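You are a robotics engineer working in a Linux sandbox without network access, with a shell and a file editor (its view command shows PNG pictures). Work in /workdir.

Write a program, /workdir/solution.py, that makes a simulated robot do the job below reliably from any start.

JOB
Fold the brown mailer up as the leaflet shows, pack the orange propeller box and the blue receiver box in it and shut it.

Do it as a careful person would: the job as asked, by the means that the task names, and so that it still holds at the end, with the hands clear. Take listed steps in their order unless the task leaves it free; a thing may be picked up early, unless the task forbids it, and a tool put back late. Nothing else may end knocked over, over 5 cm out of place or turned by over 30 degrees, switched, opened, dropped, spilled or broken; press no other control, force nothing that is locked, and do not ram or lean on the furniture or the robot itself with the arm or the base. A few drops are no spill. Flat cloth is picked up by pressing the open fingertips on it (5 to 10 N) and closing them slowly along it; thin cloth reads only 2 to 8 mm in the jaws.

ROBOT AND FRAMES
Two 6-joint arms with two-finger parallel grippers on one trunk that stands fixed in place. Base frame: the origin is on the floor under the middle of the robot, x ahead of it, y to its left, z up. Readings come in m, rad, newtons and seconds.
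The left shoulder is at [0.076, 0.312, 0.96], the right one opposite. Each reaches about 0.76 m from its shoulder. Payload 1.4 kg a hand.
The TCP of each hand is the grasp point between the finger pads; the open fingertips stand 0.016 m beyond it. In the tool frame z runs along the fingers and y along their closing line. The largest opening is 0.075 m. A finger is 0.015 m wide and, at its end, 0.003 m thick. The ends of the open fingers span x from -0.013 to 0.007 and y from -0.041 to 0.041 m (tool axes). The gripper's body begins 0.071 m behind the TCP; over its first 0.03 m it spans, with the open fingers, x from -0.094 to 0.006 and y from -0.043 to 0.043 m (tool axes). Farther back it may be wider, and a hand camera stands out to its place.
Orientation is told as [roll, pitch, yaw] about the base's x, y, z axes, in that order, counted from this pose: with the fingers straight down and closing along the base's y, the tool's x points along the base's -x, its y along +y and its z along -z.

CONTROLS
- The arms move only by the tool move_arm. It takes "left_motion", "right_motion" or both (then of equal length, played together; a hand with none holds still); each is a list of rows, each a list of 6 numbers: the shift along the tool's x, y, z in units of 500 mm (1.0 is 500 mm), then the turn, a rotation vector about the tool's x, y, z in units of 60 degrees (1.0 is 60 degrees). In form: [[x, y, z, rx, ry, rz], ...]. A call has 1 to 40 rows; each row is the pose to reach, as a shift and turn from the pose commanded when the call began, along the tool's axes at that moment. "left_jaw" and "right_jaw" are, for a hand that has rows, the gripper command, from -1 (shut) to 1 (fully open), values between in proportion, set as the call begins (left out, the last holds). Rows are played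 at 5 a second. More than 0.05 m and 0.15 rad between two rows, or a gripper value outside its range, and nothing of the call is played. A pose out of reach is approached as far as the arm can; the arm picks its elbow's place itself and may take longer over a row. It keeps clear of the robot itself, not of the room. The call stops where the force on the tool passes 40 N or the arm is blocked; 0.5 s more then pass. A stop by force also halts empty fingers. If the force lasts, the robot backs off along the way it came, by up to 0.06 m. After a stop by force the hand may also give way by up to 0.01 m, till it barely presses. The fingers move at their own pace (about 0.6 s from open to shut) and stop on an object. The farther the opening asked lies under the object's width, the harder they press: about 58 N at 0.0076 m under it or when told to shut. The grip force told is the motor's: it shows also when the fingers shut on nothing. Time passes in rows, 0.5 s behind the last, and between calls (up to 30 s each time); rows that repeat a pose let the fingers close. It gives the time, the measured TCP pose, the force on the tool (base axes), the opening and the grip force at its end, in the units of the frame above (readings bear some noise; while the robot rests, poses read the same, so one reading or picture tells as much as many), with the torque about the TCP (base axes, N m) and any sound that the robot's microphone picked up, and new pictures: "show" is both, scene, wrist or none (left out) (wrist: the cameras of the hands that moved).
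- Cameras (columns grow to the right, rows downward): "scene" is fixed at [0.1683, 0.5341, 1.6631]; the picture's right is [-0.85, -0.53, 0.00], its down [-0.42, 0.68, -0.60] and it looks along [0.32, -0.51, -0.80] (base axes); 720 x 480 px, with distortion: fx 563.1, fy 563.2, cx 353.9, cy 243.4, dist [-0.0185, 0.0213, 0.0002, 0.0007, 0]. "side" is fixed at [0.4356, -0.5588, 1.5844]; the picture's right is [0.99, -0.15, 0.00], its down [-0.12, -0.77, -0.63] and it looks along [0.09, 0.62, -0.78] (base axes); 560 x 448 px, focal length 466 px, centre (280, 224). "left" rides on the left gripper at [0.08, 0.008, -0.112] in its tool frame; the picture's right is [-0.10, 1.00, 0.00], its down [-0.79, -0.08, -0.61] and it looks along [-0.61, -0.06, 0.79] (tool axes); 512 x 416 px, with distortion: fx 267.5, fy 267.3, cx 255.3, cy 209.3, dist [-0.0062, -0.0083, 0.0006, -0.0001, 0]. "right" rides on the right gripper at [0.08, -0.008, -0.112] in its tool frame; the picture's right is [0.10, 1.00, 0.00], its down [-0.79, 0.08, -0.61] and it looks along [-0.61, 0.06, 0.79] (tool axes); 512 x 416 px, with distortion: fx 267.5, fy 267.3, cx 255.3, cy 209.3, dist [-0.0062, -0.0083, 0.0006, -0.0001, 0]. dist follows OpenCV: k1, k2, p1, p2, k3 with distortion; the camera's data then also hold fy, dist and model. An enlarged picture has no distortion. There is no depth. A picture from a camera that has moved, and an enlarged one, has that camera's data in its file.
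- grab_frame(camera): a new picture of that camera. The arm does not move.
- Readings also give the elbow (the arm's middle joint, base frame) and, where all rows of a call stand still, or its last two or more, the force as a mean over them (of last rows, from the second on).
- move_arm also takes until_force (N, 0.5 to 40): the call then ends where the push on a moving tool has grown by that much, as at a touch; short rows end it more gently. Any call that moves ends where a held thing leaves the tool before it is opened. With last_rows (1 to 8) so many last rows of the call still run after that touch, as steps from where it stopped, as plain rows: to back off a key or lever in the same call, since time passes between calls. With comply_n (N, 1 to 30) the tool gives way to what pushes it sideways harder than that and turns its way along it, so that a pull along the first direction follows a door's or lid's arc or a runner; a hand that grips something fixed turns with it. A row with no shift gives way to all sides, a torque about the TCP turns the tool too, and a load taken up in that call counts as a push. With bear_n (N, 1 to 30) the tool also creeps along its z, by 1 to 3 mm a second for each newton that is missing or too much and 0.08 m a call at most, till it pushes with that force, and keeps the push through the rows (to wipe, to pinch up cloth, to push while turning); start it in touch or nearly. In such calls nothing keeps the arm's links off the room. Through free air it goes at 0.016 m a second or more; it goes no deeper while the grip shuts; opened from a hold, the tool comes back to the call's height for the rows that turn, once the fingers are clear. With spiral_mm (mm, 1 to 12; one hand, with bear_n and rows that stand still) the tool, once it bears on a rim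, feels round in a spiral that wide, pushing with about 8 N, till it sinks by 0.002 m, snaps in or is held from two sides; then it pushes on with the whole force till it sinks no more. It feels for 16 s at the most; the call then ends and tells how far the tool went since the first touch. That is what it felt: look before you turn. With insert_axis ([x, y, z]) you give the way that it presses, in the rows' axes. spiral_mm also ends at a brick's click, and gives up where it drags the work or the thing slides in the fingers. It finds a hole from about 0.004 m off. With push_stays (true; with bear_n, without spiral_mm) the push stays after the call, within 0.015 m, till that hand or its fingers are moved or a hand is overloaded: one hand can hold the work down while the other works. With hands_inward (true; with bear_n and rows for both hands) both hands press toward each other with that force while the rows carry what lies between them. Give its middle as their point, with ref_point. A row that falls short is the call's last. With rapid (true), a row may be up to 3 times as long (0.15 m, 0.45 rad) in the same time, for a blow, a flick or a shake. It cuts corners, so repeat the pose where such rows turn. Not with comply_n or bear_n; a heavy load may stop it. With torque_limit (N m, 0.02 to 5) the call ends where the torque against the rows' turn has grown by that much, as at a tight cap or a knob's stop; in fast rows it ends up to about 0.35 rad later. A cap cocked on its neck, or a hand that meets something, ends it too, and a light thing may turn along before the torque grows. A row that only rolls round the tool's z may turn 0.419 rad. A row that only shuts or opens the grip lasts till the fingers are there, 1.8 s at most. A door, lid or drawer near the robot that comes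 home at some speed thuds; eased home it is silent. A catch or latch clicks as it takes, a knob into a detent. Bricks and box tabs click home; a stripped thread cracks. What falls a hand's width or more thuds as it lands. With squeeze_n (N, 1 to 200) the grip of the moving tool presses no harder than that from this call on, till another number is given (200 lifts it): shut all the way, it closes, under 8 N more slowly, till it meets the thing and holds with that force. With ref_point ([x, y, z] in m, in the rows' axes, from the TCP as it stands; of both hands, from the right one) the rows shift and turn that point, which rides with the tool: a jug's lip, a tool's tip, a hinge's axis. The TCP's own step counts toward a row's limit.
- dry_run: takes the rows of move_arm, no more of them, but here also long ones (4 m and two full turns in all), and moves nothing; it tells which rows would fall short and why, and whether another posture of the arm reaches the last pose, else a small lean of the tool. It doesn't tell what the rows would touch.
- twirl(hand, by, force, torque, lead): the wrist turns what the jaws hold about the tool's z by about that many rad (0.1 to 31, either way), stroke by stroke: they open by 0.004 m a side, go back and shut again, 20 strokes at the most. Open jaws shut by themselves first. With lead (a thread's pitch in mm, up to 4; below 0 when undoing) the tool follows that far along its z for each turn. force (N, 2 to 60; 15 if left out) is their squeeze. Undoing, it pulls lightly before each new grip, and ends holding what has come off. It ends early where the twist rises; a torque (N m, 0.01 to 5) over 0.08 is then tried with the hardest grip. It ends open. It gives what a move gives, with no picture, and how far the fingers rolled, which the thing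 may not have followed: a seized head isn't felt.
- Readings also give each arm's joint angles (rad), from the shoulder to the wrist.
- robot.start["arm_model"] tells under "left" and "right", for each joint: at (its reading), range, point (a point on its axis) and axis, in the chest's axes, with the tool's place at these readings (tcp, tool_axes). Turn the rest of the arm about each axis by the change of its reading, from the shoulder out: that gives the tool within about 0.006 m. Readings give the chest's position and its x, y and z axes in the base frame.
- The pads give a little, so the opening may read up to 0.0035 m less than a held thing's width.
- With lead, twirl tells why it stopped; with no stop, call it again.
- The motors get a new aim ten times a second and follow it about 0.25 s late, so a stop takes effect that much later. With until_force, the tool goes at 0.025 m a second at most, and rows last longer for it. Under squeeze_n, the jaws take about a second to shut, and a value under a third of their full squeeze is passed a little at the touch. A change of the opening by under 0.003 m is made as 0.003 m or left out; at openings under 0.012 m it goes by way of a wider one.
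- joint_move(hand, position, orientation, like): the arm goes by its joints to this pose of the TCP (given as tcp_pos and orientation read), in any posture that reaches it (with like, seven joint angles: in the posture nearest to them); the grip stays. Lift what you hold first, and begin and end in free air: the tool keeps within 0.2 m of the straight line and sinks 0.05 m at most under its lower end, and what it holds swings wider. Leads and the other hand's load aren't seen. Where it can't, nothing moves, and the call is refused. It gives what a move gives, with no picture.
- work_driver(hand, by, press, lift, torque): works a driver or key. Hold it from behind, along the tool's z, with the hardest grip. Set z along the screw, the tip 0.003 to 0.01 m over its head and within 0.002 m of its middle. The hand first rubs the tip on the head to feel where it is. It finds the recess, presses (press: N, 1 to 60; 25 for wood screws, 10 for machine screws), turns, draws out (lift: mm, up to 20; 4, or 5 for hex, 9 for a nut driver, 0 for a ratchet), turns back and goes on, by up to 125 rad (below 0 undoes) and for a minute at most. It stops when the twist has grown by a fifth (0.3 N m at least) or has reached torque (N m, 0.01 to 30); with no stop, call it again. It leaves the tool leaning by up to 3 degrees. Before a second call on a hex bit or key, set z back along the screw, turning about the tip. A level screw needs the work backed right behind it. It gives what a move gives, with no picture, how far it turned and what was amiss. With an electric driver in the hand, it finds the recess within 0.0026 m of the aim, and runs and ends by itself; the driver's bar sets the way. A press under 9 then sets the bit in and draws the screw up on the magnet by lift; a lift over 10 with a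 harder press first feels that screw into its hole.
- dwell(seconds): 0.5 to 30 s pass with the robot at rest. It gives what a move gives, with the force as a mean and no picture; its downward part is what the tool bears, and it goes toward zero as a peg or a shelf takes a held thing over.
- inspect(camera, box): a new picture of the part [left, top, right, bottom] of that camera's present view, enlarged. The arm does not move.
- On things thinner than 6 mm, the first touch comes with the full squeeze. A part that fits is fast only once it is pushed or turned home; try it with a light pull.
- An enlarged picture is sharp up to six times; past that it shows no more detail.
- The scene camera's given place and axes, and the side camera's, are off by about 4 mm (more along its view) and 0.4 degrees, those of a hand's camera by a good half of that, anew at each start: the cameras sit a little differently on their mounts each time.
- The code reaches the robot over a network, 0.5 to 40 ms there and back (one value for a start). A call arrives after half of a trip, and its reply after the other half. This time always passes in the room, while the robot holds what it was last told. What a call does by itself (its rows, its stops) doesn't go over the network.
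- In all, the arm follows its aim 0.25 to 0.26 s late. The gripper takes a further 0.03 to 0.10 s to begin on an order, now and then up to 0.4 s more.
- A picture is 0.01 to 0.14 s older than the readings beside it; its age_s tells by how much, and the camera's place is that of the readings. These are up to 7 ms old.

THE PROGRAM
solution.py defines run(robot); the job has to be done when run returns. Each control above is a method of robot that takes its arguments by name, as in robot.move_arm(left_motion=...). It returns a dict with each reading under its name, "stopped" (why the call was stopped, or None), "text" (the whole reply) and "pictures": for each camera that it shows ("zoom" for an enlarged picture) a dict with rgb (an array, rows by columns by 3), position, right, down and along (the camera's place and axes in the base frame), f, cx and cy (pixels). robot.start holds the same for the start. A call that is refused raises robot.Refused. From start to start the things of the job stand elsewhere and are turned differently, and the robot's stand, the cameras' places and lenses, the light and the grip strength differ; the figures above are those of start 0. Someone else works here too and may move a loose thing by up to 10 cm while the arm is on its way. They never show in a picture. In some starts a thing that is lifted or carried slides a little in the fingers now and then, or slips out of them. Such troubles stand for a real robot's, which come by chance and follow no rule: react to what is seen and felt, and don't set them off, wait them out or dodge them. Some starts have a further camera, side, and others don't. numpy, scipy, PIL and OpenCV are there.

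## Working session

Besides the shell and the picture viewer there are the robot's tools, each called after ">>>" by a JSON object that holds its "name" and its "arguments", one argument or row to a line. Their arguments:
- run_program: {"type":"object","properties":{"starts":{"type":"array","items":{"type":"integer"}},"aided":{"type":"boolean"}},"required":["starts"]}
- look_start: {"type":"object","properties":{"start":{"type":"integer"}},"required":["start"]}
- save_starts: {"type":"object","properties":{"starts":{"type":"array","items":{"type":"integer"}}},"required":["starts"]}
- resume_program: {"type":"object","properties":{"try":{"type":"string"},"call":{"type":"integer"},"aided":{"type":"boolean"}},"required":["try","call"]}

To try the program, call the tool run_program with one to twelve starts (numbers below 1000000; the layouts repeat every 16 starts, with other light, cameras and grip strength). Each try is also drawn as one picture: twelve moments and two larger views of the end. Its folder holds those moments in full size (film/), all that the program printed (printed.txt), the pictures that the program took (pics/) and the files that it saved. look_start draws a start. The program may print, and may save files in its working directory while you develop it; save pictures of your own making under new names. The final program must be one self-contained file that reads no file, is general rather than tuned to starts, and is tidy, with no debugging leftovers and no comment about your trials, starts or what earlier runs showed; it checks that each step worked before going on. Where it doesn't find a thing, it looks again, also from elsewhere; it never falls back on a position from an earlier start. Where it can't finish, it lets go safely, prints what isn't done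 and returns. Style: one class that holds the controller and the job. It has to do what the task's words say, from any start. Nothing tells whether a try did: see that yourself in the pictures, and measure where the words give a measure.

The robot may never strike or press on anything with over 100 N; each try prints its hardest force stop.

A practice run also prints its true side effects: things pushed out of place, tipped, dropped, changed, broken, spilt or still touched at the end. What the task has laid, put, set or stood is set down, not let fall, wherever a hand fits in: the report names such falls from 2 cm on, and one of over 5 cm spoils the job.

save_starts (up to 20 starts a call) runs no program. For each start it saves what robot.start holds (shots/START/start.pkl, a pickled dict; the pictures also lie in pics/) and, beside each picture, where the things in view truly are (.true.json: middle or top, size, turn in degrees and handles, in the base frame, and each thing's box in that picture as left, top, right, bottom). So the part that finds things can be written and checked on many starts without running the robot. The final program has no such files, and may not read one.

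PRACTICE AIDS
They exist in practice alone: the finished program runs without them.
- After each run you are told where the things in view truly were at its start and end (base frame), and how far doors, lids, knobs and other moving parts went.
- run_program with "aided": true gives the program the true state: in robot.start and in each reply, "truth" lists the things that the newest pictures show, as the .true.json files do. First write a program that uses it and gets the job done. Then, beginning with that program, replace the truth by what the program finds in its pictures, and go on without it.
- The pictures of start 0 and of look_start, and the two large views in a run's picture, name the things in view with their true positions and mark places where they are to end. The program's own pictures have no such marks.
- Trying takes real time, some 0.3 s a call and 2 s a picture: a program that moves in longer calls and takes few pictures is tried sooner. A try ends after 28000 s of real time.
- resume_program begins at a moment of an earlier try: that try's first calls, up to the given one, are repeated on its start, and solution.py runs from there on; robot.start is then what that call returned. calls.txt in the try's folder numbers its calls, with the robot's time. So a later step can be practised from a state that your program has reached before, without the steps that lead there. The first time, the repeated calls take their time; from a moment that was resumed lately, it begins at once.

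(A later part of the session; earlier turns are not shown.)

View /workdir/v/a.png

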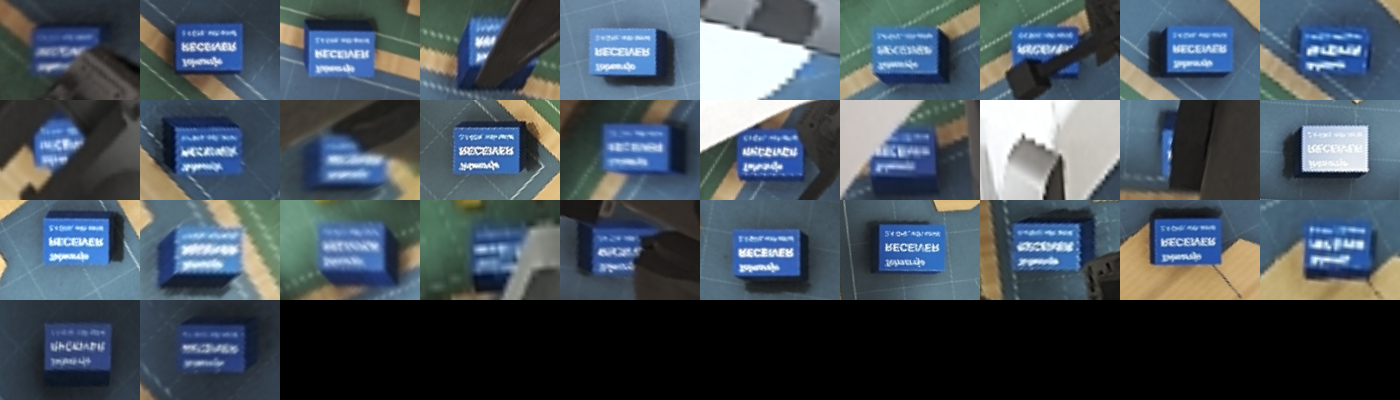

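```bash
cd /workdir; ls; wc -l src/*.py *.py; cat src/a_head.py src/b_card.py
```

```text
cal.pkl
cal1.py
cal2.py
cal3.py
calc.py
dev.py
fit.py
geo.py
lib0.py
lib1.py
mk.py
off.py
old
p.sh
pics
runs
sh.py
shots
solution.py
src
start0
t.py
util.py
v
vt.py
x1.py
x2.py
x3.py
    82 src/a_head.py
   185 src/b_card.py
   224 src/c_motion.py
   300 src/f_steps.py
    48 src/g_pack.py
    88 src/h_shut.py
    32 cal1.py
    38 cal2.py
    18 cal3.py
     1 calc.py
   118 dev.py
    54 fit.py
    72 geo.py
    87 lib0.py
    75 lib1.py
    10 mk.py
    42 off.py
     7 sh.py
   917 solution.py
    16 t.py
    32 util.py
     9 vt.py
    26 x1.py
    19 x2.py
     4 x3.py
  2504 total
"""Fold the mailer, pack the two boxes and shut it.

Lengths are in mm and angles in degrees, except joint angles (rad). Poses are 4x4 matrices. The world frame is the
robot's base frame lifted to the table top. The mailer frame lies under the middle of the mailer's floor, with X along
its long side and Y toward the lid. A hand's pose is that of the point between its fingertips.
"""
import re
from types import SimpleNamespace

import cv2
import numpy as np
from scipy.optimize import least_squares
from scipy.spatial.distance import cdist
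from scipy.spatial.transform import Rotation

SIDE = {'left': 1, 'right': -1}
OTHER = {'left': 'right', 'right': 'left'}
TABLE_HEIGHT = 740.0
CARD = 1.5
JOINT_RANGE = np.array([[-2.58, 3.02], [-1.54, 2.06], [0.035, 3.05], [-1.536, 1.536], [0.035, 3.107], [-2.06, 2.06]])
SHELF = 172, 155
FINGER_BALLS = np.array([[-2, 2, -7, 8], [-10, 4, -26, 17], [-22, 6, -50, 26], [-55, 8, -72, 26], [-14, 10, -72, 22]])
BODY_BALLS = np.array([[-80, 24, -96, 26], [-14, 24, -94, 24], [-48, 0, -135, 34], [-48, 0, -185, 36], [40, 0, -129, 14],
                       [82, 6, -130, 22]])


def shift(x=0.0, y=0.0, z=0.0):
    pose = np.eye(4)
    pose[:3, 3] = x, y, z
    return pose


def turn(axis, degrees):
    """Rotation about the axis 'x', 'y' or 'z'."""
    i, j = {'x': (1, 2), 'y': (2, 0), 'z': (0, 1)}[axis]
    pose = np.eye(4)
    pose[i, i] = pose[j, j] = cos(degrees)
    pose[j, i] = sin(degrees)
    pose[i, j] = -pose[j, i]
    return pose


def twist(six):
    """Pose from a shift and a rotation vector in rad."""
    pose = shift(*six[:3])
    pose[:3, :3] = cv2.Rodrigues(np.array(six[3:], float))[0]
    return pose


def untwist(pose):
    return np.r_[pose[:3, 3], Rotation.from_matrix(pose[:3, :3]).as_rotvec()]


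def sin(degrees):
    return np.sin(np.radians(degrees))


def cos(degrees):
    return np.cos(np.radians(degrees))


def wrap(degrees, period=360):
    return (degrees + period / 2) % period - period / 2


def heading(vector):
    return np.degrees(np.arctan2(vector[1], vector[0]))


def apply(pose, points):
    return np.asarray(points, float) @ pose[:3, :3].T + pose[:3, 3]


def hand_pose(point, camera, lean=0.0, tilt=0.0):
    """Fingers down at a point, the camera on the side with that heading. The wrist leans toward the camera's side by
    `lean`; `tilt` swings the fingers along their closing line, toward the heading camera + 90."""
    return shift(*point) @ turn('z', camera) @ turn('x', tilt) @ turn('y', lean) @ turn('x', 180)


inv = np.linalg.inv


def mailer_panels():
    """The blank as name: (parent, distance of the crease from the middle, heading away from the crease, outline)."""
    def whole(half):
        return half + [(-x, y) for x, y in half[::-1]]

    panels = {
        'floor': (None, 0, 0, whole([(86, -51), (86, 51)])),
        'front': ('floor', 51, -90, whole([(5.2, -99.2), (9.1, -103), (10.5, -108.2), (84, -108.2), (84, -51)])),
        'back': ('floor', 51, 90, whole([(84, 51), (84, 108)])),
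        'lid': ('back', 108, 90, whole([(78, 108), (78, 207.7)])),
        'tuck': ('lid', 207.7, 90, whole([(74, 207.7), (74, 238), (72.3, 247), (67.5, 254), (60.5, 259), (52, 260.5)]))}
    ear = [(83.4, 53), (127, 53), (130.5, 57), (130.5, 91.5), (106, 106), (83.4, 107)]
    wing = [(77.4, 110), (92, 114), (100, 120), (110, 130), (120, 142.5), (127, 154), (127, 187), (77.4, 204.5)]
    for end, sign, away in (('left ', -1, 180), ('right ', 1, 0)):
        for name, parent, crease, outline in (
                ('front ear', 'front', 83.4, [(x, -y) for x, y in ear[::-1]]),
                ('back ear', 'back', 83.4, ear),
                ('outer', 'floor', 86, [(86, -52), (142.8, -52), (142.8, 52), (86, 52)]),
                ('top', end + 'outer', 142.8, [(142.8, -49.3), (147.5, -49.3), (147.5, 49.3), (142.8, 49.3)]),
                ('inner', end + 'top', 147.5, [(147.5, -49.3), (203.6, -46.3), (203.6, 46.3), (147.5, 49.3)]),
                ('wing', 'lid', 77.4, wing)):
            panels[end + name] = (parent, crease, away, [(sign * x, y) for x, y in outline[::sign]])
    return panels


def box_panels(size):
    """A small box as a sheet of the same kind: its top, with four sides to be folded down."""
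    x, y, height = size / [2, 2, 1] - CARD / 2
    panels = {'top': (None, 0, 0, [(x, -y), (x, y), (-x, y), (-x, -y)])}
    for away, near, half in ((0, x, y), (90, y, x), (180, x, y), (270, y, x)):
        side = [(near, -half, 0), (near + height, -half, 0), (near + height, half, 0), (near, half, 0)]
        panels[away] = ('top', near, away, apply(turn('z', away), side)[:, :2])
    return panels


def make_sheet(panels):
    """A foldable sheet: its creases, a map of its panels at 1 mm, and close-set points along their outlines."""
    creases = {name: turn('z', away) @ shift(distance) for name, (_, distance, away, _) in panels.items()}
    chart, rings, cut, hinged = np.full((600, 600), -1, np.int32), [], [], []
    for number, (name, (parent, *_, corners)) in enumerate(panels.items()):
        corners = np.c_[corners, np.zeros(len(corners))]
        cv2.fillPoly(chart, [np.round(corners[:, :2] + 300).astype(np.int32)], number)
        ring = np.vstack([np.linspace(a, b, 1 + int(np.linalg.norm(b - a) / 7), endpoint=False)
                          for a, b in zip(corners, np.roll(corners, -1, 0))])
        middles = (ring + np.roll(ring, -1, 0)) / 2
        on = {other: np.abs(apply(inv(creases[other]), middles)[:, 0]) < 0.7
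              for other in panels if panels[other][0] == name or parent and other == name}
        rings.append(ring)
        cut.append(~np.any(list(on.values()), 0))
        hinged.append(on.get(name, np.zeros(len(ring), bool)))
    rows = np.split(np.arange(sum(map(len, rings))), np.cumsum([len(ring) for ring in rings])[:-1])
    return SimpleNamespace(
        parents={name: panel[0] for name, panel in panels.items()}, creases={name: (c, inv(c)) for name, c in creases.items()},
        chart=chart, points=np.vstack(rings), rows=rows, following=np.concatenate([np.roll(row, -1) for row in rows]),
        panel=np.repeat(np.arange(len(rows)), [len(row) for row in rows]), cut=np.concatenate(cut), hinged=np.concatenate(hinged))


BLANK = make_sheet(mailer_panels())
FLAT = dict.fromkeys(BLANK.parents, 0.0)
BOXES = {'orange': np.array([110.0, 38, 17]), 'blue': np.array([66.0, 46, 17])}
BOX_SHEETS = {name: make_sheet(box_panels(size)) for name, size in BOXES.items()}


def panel_frames(fold, sheet=BLANK):
    """For each panel, the pose that takes its middle plane from the flat sheet to its place at these fold angles."""
    frames = {}
    for name, parent in sheet.parents.items():
        crease, back = sheet.creases[name]
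        frames[name] = frames[parent] @ crease @ turn('y', -fold[name]) @ back if parent else shift(z=CARD / 2)
    return frames


def make_view(picture):
    """A picture without distortion as logarithmic brightness and hues, with its lens and its camera's given pose."""
    focal, centre = np.array([picture['f'], picture.get('fy', picture['f'])]), np.array([picture['cx'], picture['cy']])
    lens = np.array([[focal[0], 0, centre[0]], [0, focal[1], centre[1]], [0, 0, 1]])
    maps = cv2.initUndistortRectifyMap(lens, np.array(picture.get('dist', [0.0] * 5), float), None, lens,
                                       picture['rgb'].shape[1::-1], cv2.CV_32FC1)
    rgb = cv2.remap(picture['rgb'].astype(np.float32), *maps, cv2.INTER_LINEAR, borderMode=cv2.BORDER_REPLICATE)
    red, green, blue = np.log(cv2.GaussianBlur(rgb, (0, 0), 0.7) + 12).transpose(2, 0, 1)
    pose = shift(*np.array(picture['position']) * 1000 - [0, 0, TABLE_HEIGHT])
    pose[:3, :3] = Rotation.from_matrix(np.c_[picture['right'], picture['down'], picture['along']]).as_matrix()
    return SimpleNamespace(focal=focal, centre=centre, given=pose, pose=pose, free=np.ones(red.shape, np.float32),
                           light=(red + green + blue) / 3, warmth=red - blue - 0.05, green=green - (red + blue) / 2)


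def project(view, points):
    local = (np.asarray(points, float) - view.pose[:3, 3]) @ view.pose[:3, :3]
    return local[..., :2] / np.maximum(local[..., 2:], 20) * view.focal + view.centre


def on_table(view, pixels, height=0.0):
    """Where the rays through the pixels meet a level plane."""
    rays = np.insert((pixels - view.centre) / view.focal, 2, 1, -1) @ view.pose[:3, :3].T
    return view.pose[:3, 3] + rays * (height - view.pose[2, 3]) / np.minimum(rays[..., 2:], -1e-3)


def sample(image, pixels):
    return cv2.remap(image, pixels.astype(np.float32).reshape(-1, pixels.shape[-2], 2), None, cv2.INTER_LINEAR).reshape(pixels.shape[:-1])


def draw(view, sheet, pose, fold):
    """The outlines of a folded sheet in a view: their corners' pixels, and for the pieces between them the middle, the
    outward direction and a weight, which is zero where no edge would show."""
    frames = pose @ np.array(list(panel_frames(fold, sheet).values()))
    turns, places = frames[:, :3, :3], frames[:, :3, 3]
    eyes = np.einsum('fji,fj->fi', turns, view.pose[:3, 3] - places)
    facing = np.sign(eyes[:, 2])
    points = sheet.points + np.outer(facing[sheet.panel], [0, 0, CARD / 2])
    points = np.einsum('nij,nj->ni', turns[sheet.panel], points) + places[sheet.panel]
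    local = ((points + points[sheet.following]) / 2 - places[:, None]) @ turns
    behind, pieces = np.nonzero(local[..., 2] * facing[:, None] < -CARD)
    eye, end = eyes[behind], local[behind, pieces]
    hits = np.clip(eye[:, :2] + (end - eye)[:, :2] * eye[:, 2:] / (eye - end)[:, 2:] + 300.5, 0, 599).astype(int)
    shown = sheet.cut | sheet.hinged & (np.abs([fold[name] for name in sheet.parents]) > 35)[sheet.panel]
    shown[pieces[sheet.chart[hits[:, 1], hits[:, 0]] == behind]] = False
    corners = project(view, points)
    way, middles = corners[sheet.following] - corners, (corners[sheet.following] + corners) / 2
    length = np.hypot(*way.T) + 1e-6
    outward = way[:, ::-1] * [-1, 1] * (facing[sheet.panel] / length)[:, None]
    return corners, middles, outward, shown * np.minimum(length / 6, 1) * (sample(view.free, middles) > 0.99)


def track(views, sheet, shape, doubt):
    """Fit a sheet to the views. `shape` gives its pose and fold angles from values that are expected to lie within `doubt`
    of zero. Each view's `match` image tells how much a pixel speaks for the sheet (1) or against it (-1).
    Returns the values, their information matrix, and the share of the outline that was found."""
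    def coarse_score(values):
        score = -0.3 * np.sum((values / doubt) ** 2)
        for view, (cover, edges) in zip(views, maps):
            corners, middles, outward, weight = draw(view, sheet, *shape(values))
            mask = np.zeros(cover.shape, np.uint8)
            for row in sheet.rows:
                cv2.fillPoly(mask, [np.clip(corners[row] * 4 - 6, -3e4, 3e4).astype(np.int32)], 1, shift=4)
            column, row = (np.round(middles[weight > 0]) // 2).astype(int).T
            slant = np.round(np.arctan2(*outward[weight > 0].T[::-1]) * 8 / np.pi).astype(int) % 8
            score += cover[mask > 0].sum() + weight[weight > 0] @ edges[slant, row, column]
        return score

    def coarse_maps(view):
        slopes = np.array([[cv2.Sobel(image, -1, *order) / 4 for order in ((1, 0), (0, 1))] for image in (view.light, view.warmth)])
        across = np.array([np.linalg.norm(slopes[:, 0] * cos(slant) + slopes[:, 1] * sin(slant), axis=0) for slant in np.arange(8) * 22.5])
        edges = np.minimum(np.maximum(across - np.roll(across, 4, 0), 0) / 0.16, 1).astype(np.float32)
        edges = [cv2.GaussianBlur(cv2.dilate(edge, np.ones((3, 3))), (0, 0), 1.6)[::2, ::2] - 0.3 for edge in edges]
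        return cv2.blur(view.match * view.free, (4, 4))[2::4, 2::4] / 6, np.array(edges)

    def find_edges(view, values, reach):
        _, middles, outward, weight = draw(view, sheet, *shape(values))
        steps = np.arange(-reach - 2.5, reach + 2.6, 0.5)
        lines = middles[:, None] + outward[:, None] * steps[:, None]
        light, warmth, match, free = (sample(image, lines) for image in (view.light, view.warmth, view.colour, view.free))
        strength = np.hypot(light[:, 7:-3] - light[:, 3:-7], warmth[:, 7:-3] - warmth[:, 3:-7])
        strength *= (match[:, :-10] > 0.25) * (free[:, 10:] > 0.99)
        steps = steps[5:-5]
        best = (np.minimum(strength, 0.3 + strength / 5) * np.exp(-0.5 * (steps / reach) ** 2)).argmax(1)
        near = strength ** 4 * (np.abs(steps - steps[best, None]) < 1.6)
        offset = near @ steps / (near.sum(1) + 1e-12)
        return middles + outward * offset[:, None], outward, weight, np.clip((strength[np.arange(len(best)), best] - 0.05) / 0.15, 0, 1)

    def misses(values):
        return np.concatenate([((draw(view, sheet, *shape(values))[1] - pixels) * outward).sum(1)
                               for view, (pixels, outward, *_) in zip(views, found)])

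    maps, values, units = [coarse_maps(view) for view in views], np.zeros(len(doubt)), np.eye(len(doubt))
    for span, count in ((2.5, 13), (1.2, 9), (0.5, 7), (0.2, 7)):
        for unit in units[span * doubt > 3.2]:
            values = max((values + unit * doubt * step for step in np.linspace(-span, span, count)), key=coarse_score)
    for reach in (9, 6, 4, 3, 2, 2):
        found = [find_edges(view, values, reach) for view in views]
        weight, strength = (np.concatenate([edges[k] for edges in found]) for k in (2, 3))
        miss = misses(values)
        slope = np.array([misses(values + 0.05 * unit) - miss for unit in units]).T / 0.05
        step = np.zeros(len(doubt))
        for _ in range(5):
            trust = weight * strength / (1 + ((miss + slope @ step) / (reach / 3)) ** 2) / 4
            information = slope.T * trust @ slope + np.diag(doubt ** -2.0)
            step = -np.linalg.solve(information, slope.T @ (trust * miss) + values / doubt ** 2)
        values = values + step
    return values, information, 4 * trust.sum() / (weight.sum() + 10)


class Unfinished(Exception):
    """A step could not be done."""
```

```bash
cd /workdir; cat src/c_motion.py
```

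```text
class MailerJob:
    def __init__(self, robot):
        self.robot = robot
        self.reply = robot.start
        self.error = {hand: np.zeros(24) for hand in SIDE}
        self.command = {hand: self.read_pose(hand) for hand in SIDE}
        self.aim = {hand: self.tip(hand) for hand in SIDE}
        self.mailer = np.eye(4)
        self.fold = dict.fromkeys(PANELS, 0.0)
        self.box = {}
        self.clicks = 0

    # ---------------------------------------------------------------- arm model

    @staticmethod
    def links(hand, joints):
        """Frames at the shoulder, elbow, forearm's end, wrist and fingertips."""
        side, q = SIDE[hand], np.degrees(joints)
        shoulder = shift(60, 300 * side, 960 - TABLE_HEIGHT) @ turn('z', -side * q[0]) @ shift(20) @ turn('y', q[1])
        elbow = shoulder @ shift(z=264) @ turn('y', q[2])
        forearm = elbow @ shift(-60, 0, 245) @ turn('y', q[3] - 180)
        wrist = forearm @ shift(z=-74) @ turn('x', side * (q[4] - 90))
        return shoulder, elbow, forearm, wrist, wrist @ turn('z', side * q[5]) @ turn('y', 180) @ shift(44, 0, 182.3)

    @staticmethod
    def solve(hand, pose):
        """Joint angles for a fingertip pose of the ideal arm, and the slack (rad) to its limits."""
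        side = SIDE[hand]
        wrist = apply(pose, [-44, 0, -182.3]) - [60, 300 * side, 960 - TABLE_HEIGHT]
        swing = np.arctan2(wrist[1], wrist[0])
        m = turn('z', -np.degrees(swing)) @ pose @ turn('y', 180)
        pitch = np.arctan2(m[0, 2], m[2, 2])
        out, up = np.hypot(*wrist[:2]) - 20 + 74 * np.sin(pitch), wrist[2] + 74 * np.cos(pitch)
        upper, fore = 264, np.hypot(245, 60)
        stretch = (out ** 2 + up ** 2 - upper ** 2 - fore ** 2) / (2 * upper * fore)
        bend = np.arccos(np.clip(stretch, -1, 1))
        q2 = np.arctan2(out, up) - np.arctan2(fore * np.sin(bend), upper + fore * np.cos(bend))
        q3 = bend + np.arctan2(60, 245)
        q = np.array([-side * swing, q2, q3, pitch + np.pi - q2 - q3, np.pi / 2 - side * np.arcsin(np.clip(m[1, 2], -1, 1)),
                      side * np.arctan2(m[1, 0], m[1, 1])])
        return q, min((q - JOINT_RANGE[:, 0]).min(), (JOINT_RANGE[:, 1] - q).min(), 2 * (0.97 - stretch))

    def weight_torques(self, hand, joints):
        shoulder, elbow, forearm, wrist, tips = self.links(hand, joints)
        pivots = np.array([frame[:3, 3] for frame in (shoulder, elbow, forearm, wrist, wrist)])
        axes = np.array([shoulder[:3, 1]] * 3 + [SIDE[hand] * wrist[:3, 0], SIDE[hand] * wrist[:3, 2]])
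        centres = np.array([pivots[:2].mean(0), pivots[1:3].mean(0), pivots[3], pivots[3], apply(tips, [-40, 0, -96])])
        arms = (centres[None] - pivots[:, None]) * np.triu(np.tile([1.5, 1.0, 0.45, 0.4, 0.6], (5, 1)))[..., None]
        arms = arms.sum(1) * 9.8e-3
        return np.r_[0, arms[:, 0] * axes[:, 1] - arms[:, 1] * axes[:, 0]]

    def mount(self, hand, error):
        foot = shift(60, 300 * SIDE[hand], 180)
        return foot @ twist(error[18:24]) @ inv(foot)

    def true_pose(self, hand, read):
        """Where the fingertips are when the motors give this pose. The error holds the joints' offsets and sag, and the
        misalignments of the hand and of the arm's foot."""
        error, joints = self.error[hand], self.solve(hand, read)[0]
        joints = joints + error[:6] + error[6:12] * self.weight_torques(hand, joints)
        return self.mount(hand, error) @ self.links(hand, joints)[-1] @ twist(error[12:18])

    def joints_for(self, hand, pose):
        """Motor angles that bring the fingertips to a true pose, and the slack to the limits."""
        error = self.error[hand]
        joints, slack = self.solve(hand, inv(self.mount(hand, error)) @ pose @ inv(twist(error[12:18])))
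        joints = joints - error[:6] - error[6:12] * self.weight_torques(hand, joints)
        return joints, min(slack, (joints - JOINT_RANGE[:, 0]).min(), (JOINT_RANGE[:, 1] - joints).min())

    # ---------------------------------------------------------------- readings

    def read_pose(self, hand):
        pose = shift(*np.array(self.reply[hand + '_tcp_pos']) * 1000 - [0, 0, TABLE_HEIGHT])
        pose[:3, :3] = Rotation.from_euler('xyz', self.reply[hand + '_orientation']).as_matrix()
        return pose @ turn('y', 180) @ shift(z=16)

    def tip(self, hand):
        return self.true_pose(hand, self.read_pose(hand))

    def local_tip(self, hand):
        return inv(self.mailer) @ self.tip(hand)

    def opening(self, hand):
        return self.reply[hand + '_grip_width'] * 1000

    def push(self, hand):
        return self.reply[hand + '_force'][2]

    # ---------------------------------------------------------------- motion

    def play(self, paths, jaws=None, **options):
        """Play a list of true poses for each hand, one a row. Tells whether all of them were played."""
        count = max(len(path) for path in paths.values())
        paths = {hand: path + path[-1:] * (count - len(path)) for hand, path in paths.items()}
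        motions, ends = {}, {}
        for hand, path in paths.items():
            solved = [self.joints_for(hand, pose) for pose in path[:40]]
            if min(slack for _, slack in solved) < -0.04:
                raise Unfinished(f'the {hand} arm cannot reach')
            reads = [self.links(hand, joints)[-1] for joints, _ in solved]
            rows = [untwist(inv(self.command[hand] @ shift(z=-16)) @ read @ shift(z=-16)) for read in reads]
            motions[hand + '_motion'] = (rows / np.repeat([500, np.pi / 3], 3)).tolist()
            if jaws and hand in jaws:
                motions[hand + '_jaw'] = float(np.clip(jaws[hand] / 37.5 - 1, -1, 1))
            ends[hand] = reads[-1], path[len(reads) - 1]
        self.reply = self.robot.move_arm(**motions, **options)
        self.clicks += 'click' in self.reply['text']
        stop, played = self.reply['stopped'], 40
        for hand in paths:
            self.command[hand], self.aim[hand] = (self.read_pose(hand), self.tip(hand)) if stop else ends[hand]
        if stop:
            if 'left the tool' not in stop:
                return False
            played = min(count - 1, int(re.search(r'row (\d+)', stop).group(1)))
            paths = {hand: path[:played] + self.line(self.aim[hand], [path[played]], 20) + path[played + 1:]
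                     for hand, path in paths.items()}
        return played >= count or self.play({hand: path[played:] for hand, path in paths.items()}, jaws, **options)

    def resync(self, hand):
        """In free air, put the robot's commanded pose back to one that is known here."""
        self.command[hand], self.aim[hand] = self.read_pose(hand), self.tip(hand)
        self.reply = self.robot.joint_move(hand=hand, position=self.reply[hand + '_tcp_pos'],
                                           orientation=self.reply[hand + '_orientation'], like=self.reply[hand + '_joint angles'])

    def line(self, start, poses, pace):
        """Rows along straight pieces through the poses, at most `pace` mm apart."""
        rows = []
        for end in poses:
            way, swing = end[:3, 3] - start[:3, 3], untwist(inv(start) @ end)[3:]
            count = int(max(np.linalg.norm(way) / pace, np.linalg.norm(swing) / min(0.12, pace / 100)) + 0.999) or 1
            rows += [shift(*way * k) @ start @ twist([0, 0, 0, *swing * k]) for k in np.arange(1, count + 1) / count]
            start = end
        return rows

    def glide(self, ways, pace=20, rest=1, jaws=None, **options):
        """Move each hand along straight pieces through its poses, then let it rest for some rows."""
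        rows = {hand: self.line(self.aim[hand], poses, pace) for hand, poses in ways.items()}
        return self.play({hand: path + path[-1:] * rest for hand, path in rows.items()}, jaws, **options)

    def move(self, hand, *poses, jaw=None, **options):
        return self.glide({hand: poses or [self.aim[hand]]}, jaws=None if jaw is None else {hand: jaw}, **options)

    def rise(self, hand, height, **options):
        return self.move(hand, shift(z=height) @ self.aim[hand], **options)

    def balls(self, hand, pose, width):
        """Centres and radii of balls that cover the hand and the forearm."""
        _, elbow, forearm, *_ = self.links(hand, self.solve(hand, pose)[0])
        half = np.vstack([FINGER_BALLS + [0, width / 2, 0, 0], BODY_BALLS])
        both = np.vstack([half, half * [1, -1, 1, 1]])
        arm = [apply(forearm, [60, 0, -74]), forearm[:3, 3], *apply(elbow, [[-60, 0, z] for z in (180, 120, 60)])]
        return np.vstack([np.c_[apply(pose, both[:, :3]), both[:, 3]], np.c_[arm, [42, 52, 38, 38, 38]]])

    @staticmethod
    def shelf_gap(balls):
        return (np.maximum(balls[:, 0] - SHELF[0], balls[:, 2] - SHELF[1]) - balls[:, 3]).min()

    def reachable(self, hand, poses):
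        """The least slack along the poses; negative also where the hand would come near the robot's own shelf."""
        return min(min(self.joints_for(hand, pose)[1], self.shelf_gap(self.balls(hand, pose, 20)) / 100 - 0.08) for pose in poses)

    def obstacles(self, hands):
        """Balls that cover the raised card and those hands."""
        frames = panel_frames(self.fold)
        card = np.vstack([apply(self.mailer @ frames[name], points) for name, points in PANEL_POINTS.items()])
        card = card[card[:, 2] > 15]
        return np.vstack([np.c_[card, np.full(len(card), 4)], [[0, 0, -999, 0]],
                          *[self.balls(hand, self.aim[hand], self.opening(hand)) for hand in hands]])

    def gap(self, hand, pose, width, obstacles):
        balls = self.balls(hand, pose, width)
        apart = cdist(balls[:, :3], obstacles[:, :3]) - balls[:, 3:] - obstacles[:, 3]
        return min(apart.min(), self.shelf_gap(balls), (balls[:, 2] - balls[:, 3]).min() - 20)

    def swing(self, hand, *stops):
        """Poses along straight pieces between the stops, turning the way that the joints allow."""
        for start, end in zip(stops, stops[1:]):
            first, last = self.joints_for(hand, start)[0], self.joints_for(hand, end)[0]
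            for k in np.linspace(0, 1, 2 + int(np.abs(last - first).max() / 0.08))[1:-1]:
                pose = self.true_pose(hand, self.links(hand, first + k * (last - first))[-1])
                pose[:3, 3] = start[:3, 3] + k * (end[:3, 3] - start[:3, 3])
                yield pose
            yield end

    def route(self, hand, goal, width, obstacles):
        """The rows of the freest of several ways to the goal: up, over and down."""
        def cost(rows):
            slack = min(self.joints_for(hand, pose)[1] for pose in rows)
            return len(rows) + 1e6 * max(0, -slack) + sum(max(0, 30 - self.gap(hand, pose, width, obstacles)) ** 2 / 20 for pose in rows)

        best = np.inf, None
        for via in ([], [hand_pose([320, self.mailer[1, 3] + 150 * SIDE[hand], 140], 150 * SIDE[hand], 15)], [self.parked(hand)]):
            for height in (70, 110, 150, 200):
                stops = [shift(z=max(0, height - pose[2, 3])) @ pose for pose in (self.aim[hand], *via, goal)]
                rows = self.line(self.aim[hand], [stops[0], *self.swing(hand, *stops), goal], 35)
                best = min(best, (cost(rows), rows), key=lambda choice: choice[0])
            if best[0] < 150:
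                break
        return best[1]

    def travel(self, goals, jaws=None):
        """Bring the hands to their goals through free air."""
        obstacles = self.obstacles([hand for hand in SIDE if hand not in goals])
        routes = {hand: self.route(hand, goal, (jaws or {}).get(hand, self.opening(hand)), obstacles) for hand, goal in goals.items()}
        return self.play({hand: rows + rows[-1:] for hand, rows in routes.items()}, jaws, squeeze_n=200)

    def parked(self, hand):
        return hand_pose([300, 330 * SIDE[hand], 170], 150 * SIDE[hand], 10)

    def at(self, point, camera, lean=0.0, tilt=0.0):
        """A hand pose given in the mailer frame."""
        return self.mailer @ hand_pose(point, camera, lean, tilt)

    def press(self, hands, force, depth=25):
        """Lower the hands until each bears on something with that force."""
        floor = {hand: self.aim[hand][2, 3] - depth for hand in hands}
        while True:
            hands = [hand for hand in hands
                     if self.tip(hand)[2, 3] - self.aim[hand][2, 3] < 2.2 or self.push(hand) < force - 1.5]
            if not hands or any(self.aim[hand][2, 3] < floor[hand] for hand in hands):
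                return not hands
            self.glide({hand: [shift(z=-np.clip((force - self.push(hand)) / 3, 1, 3)) @ self.aim[hand]]
                        for hand in hands}, rest=0)
```

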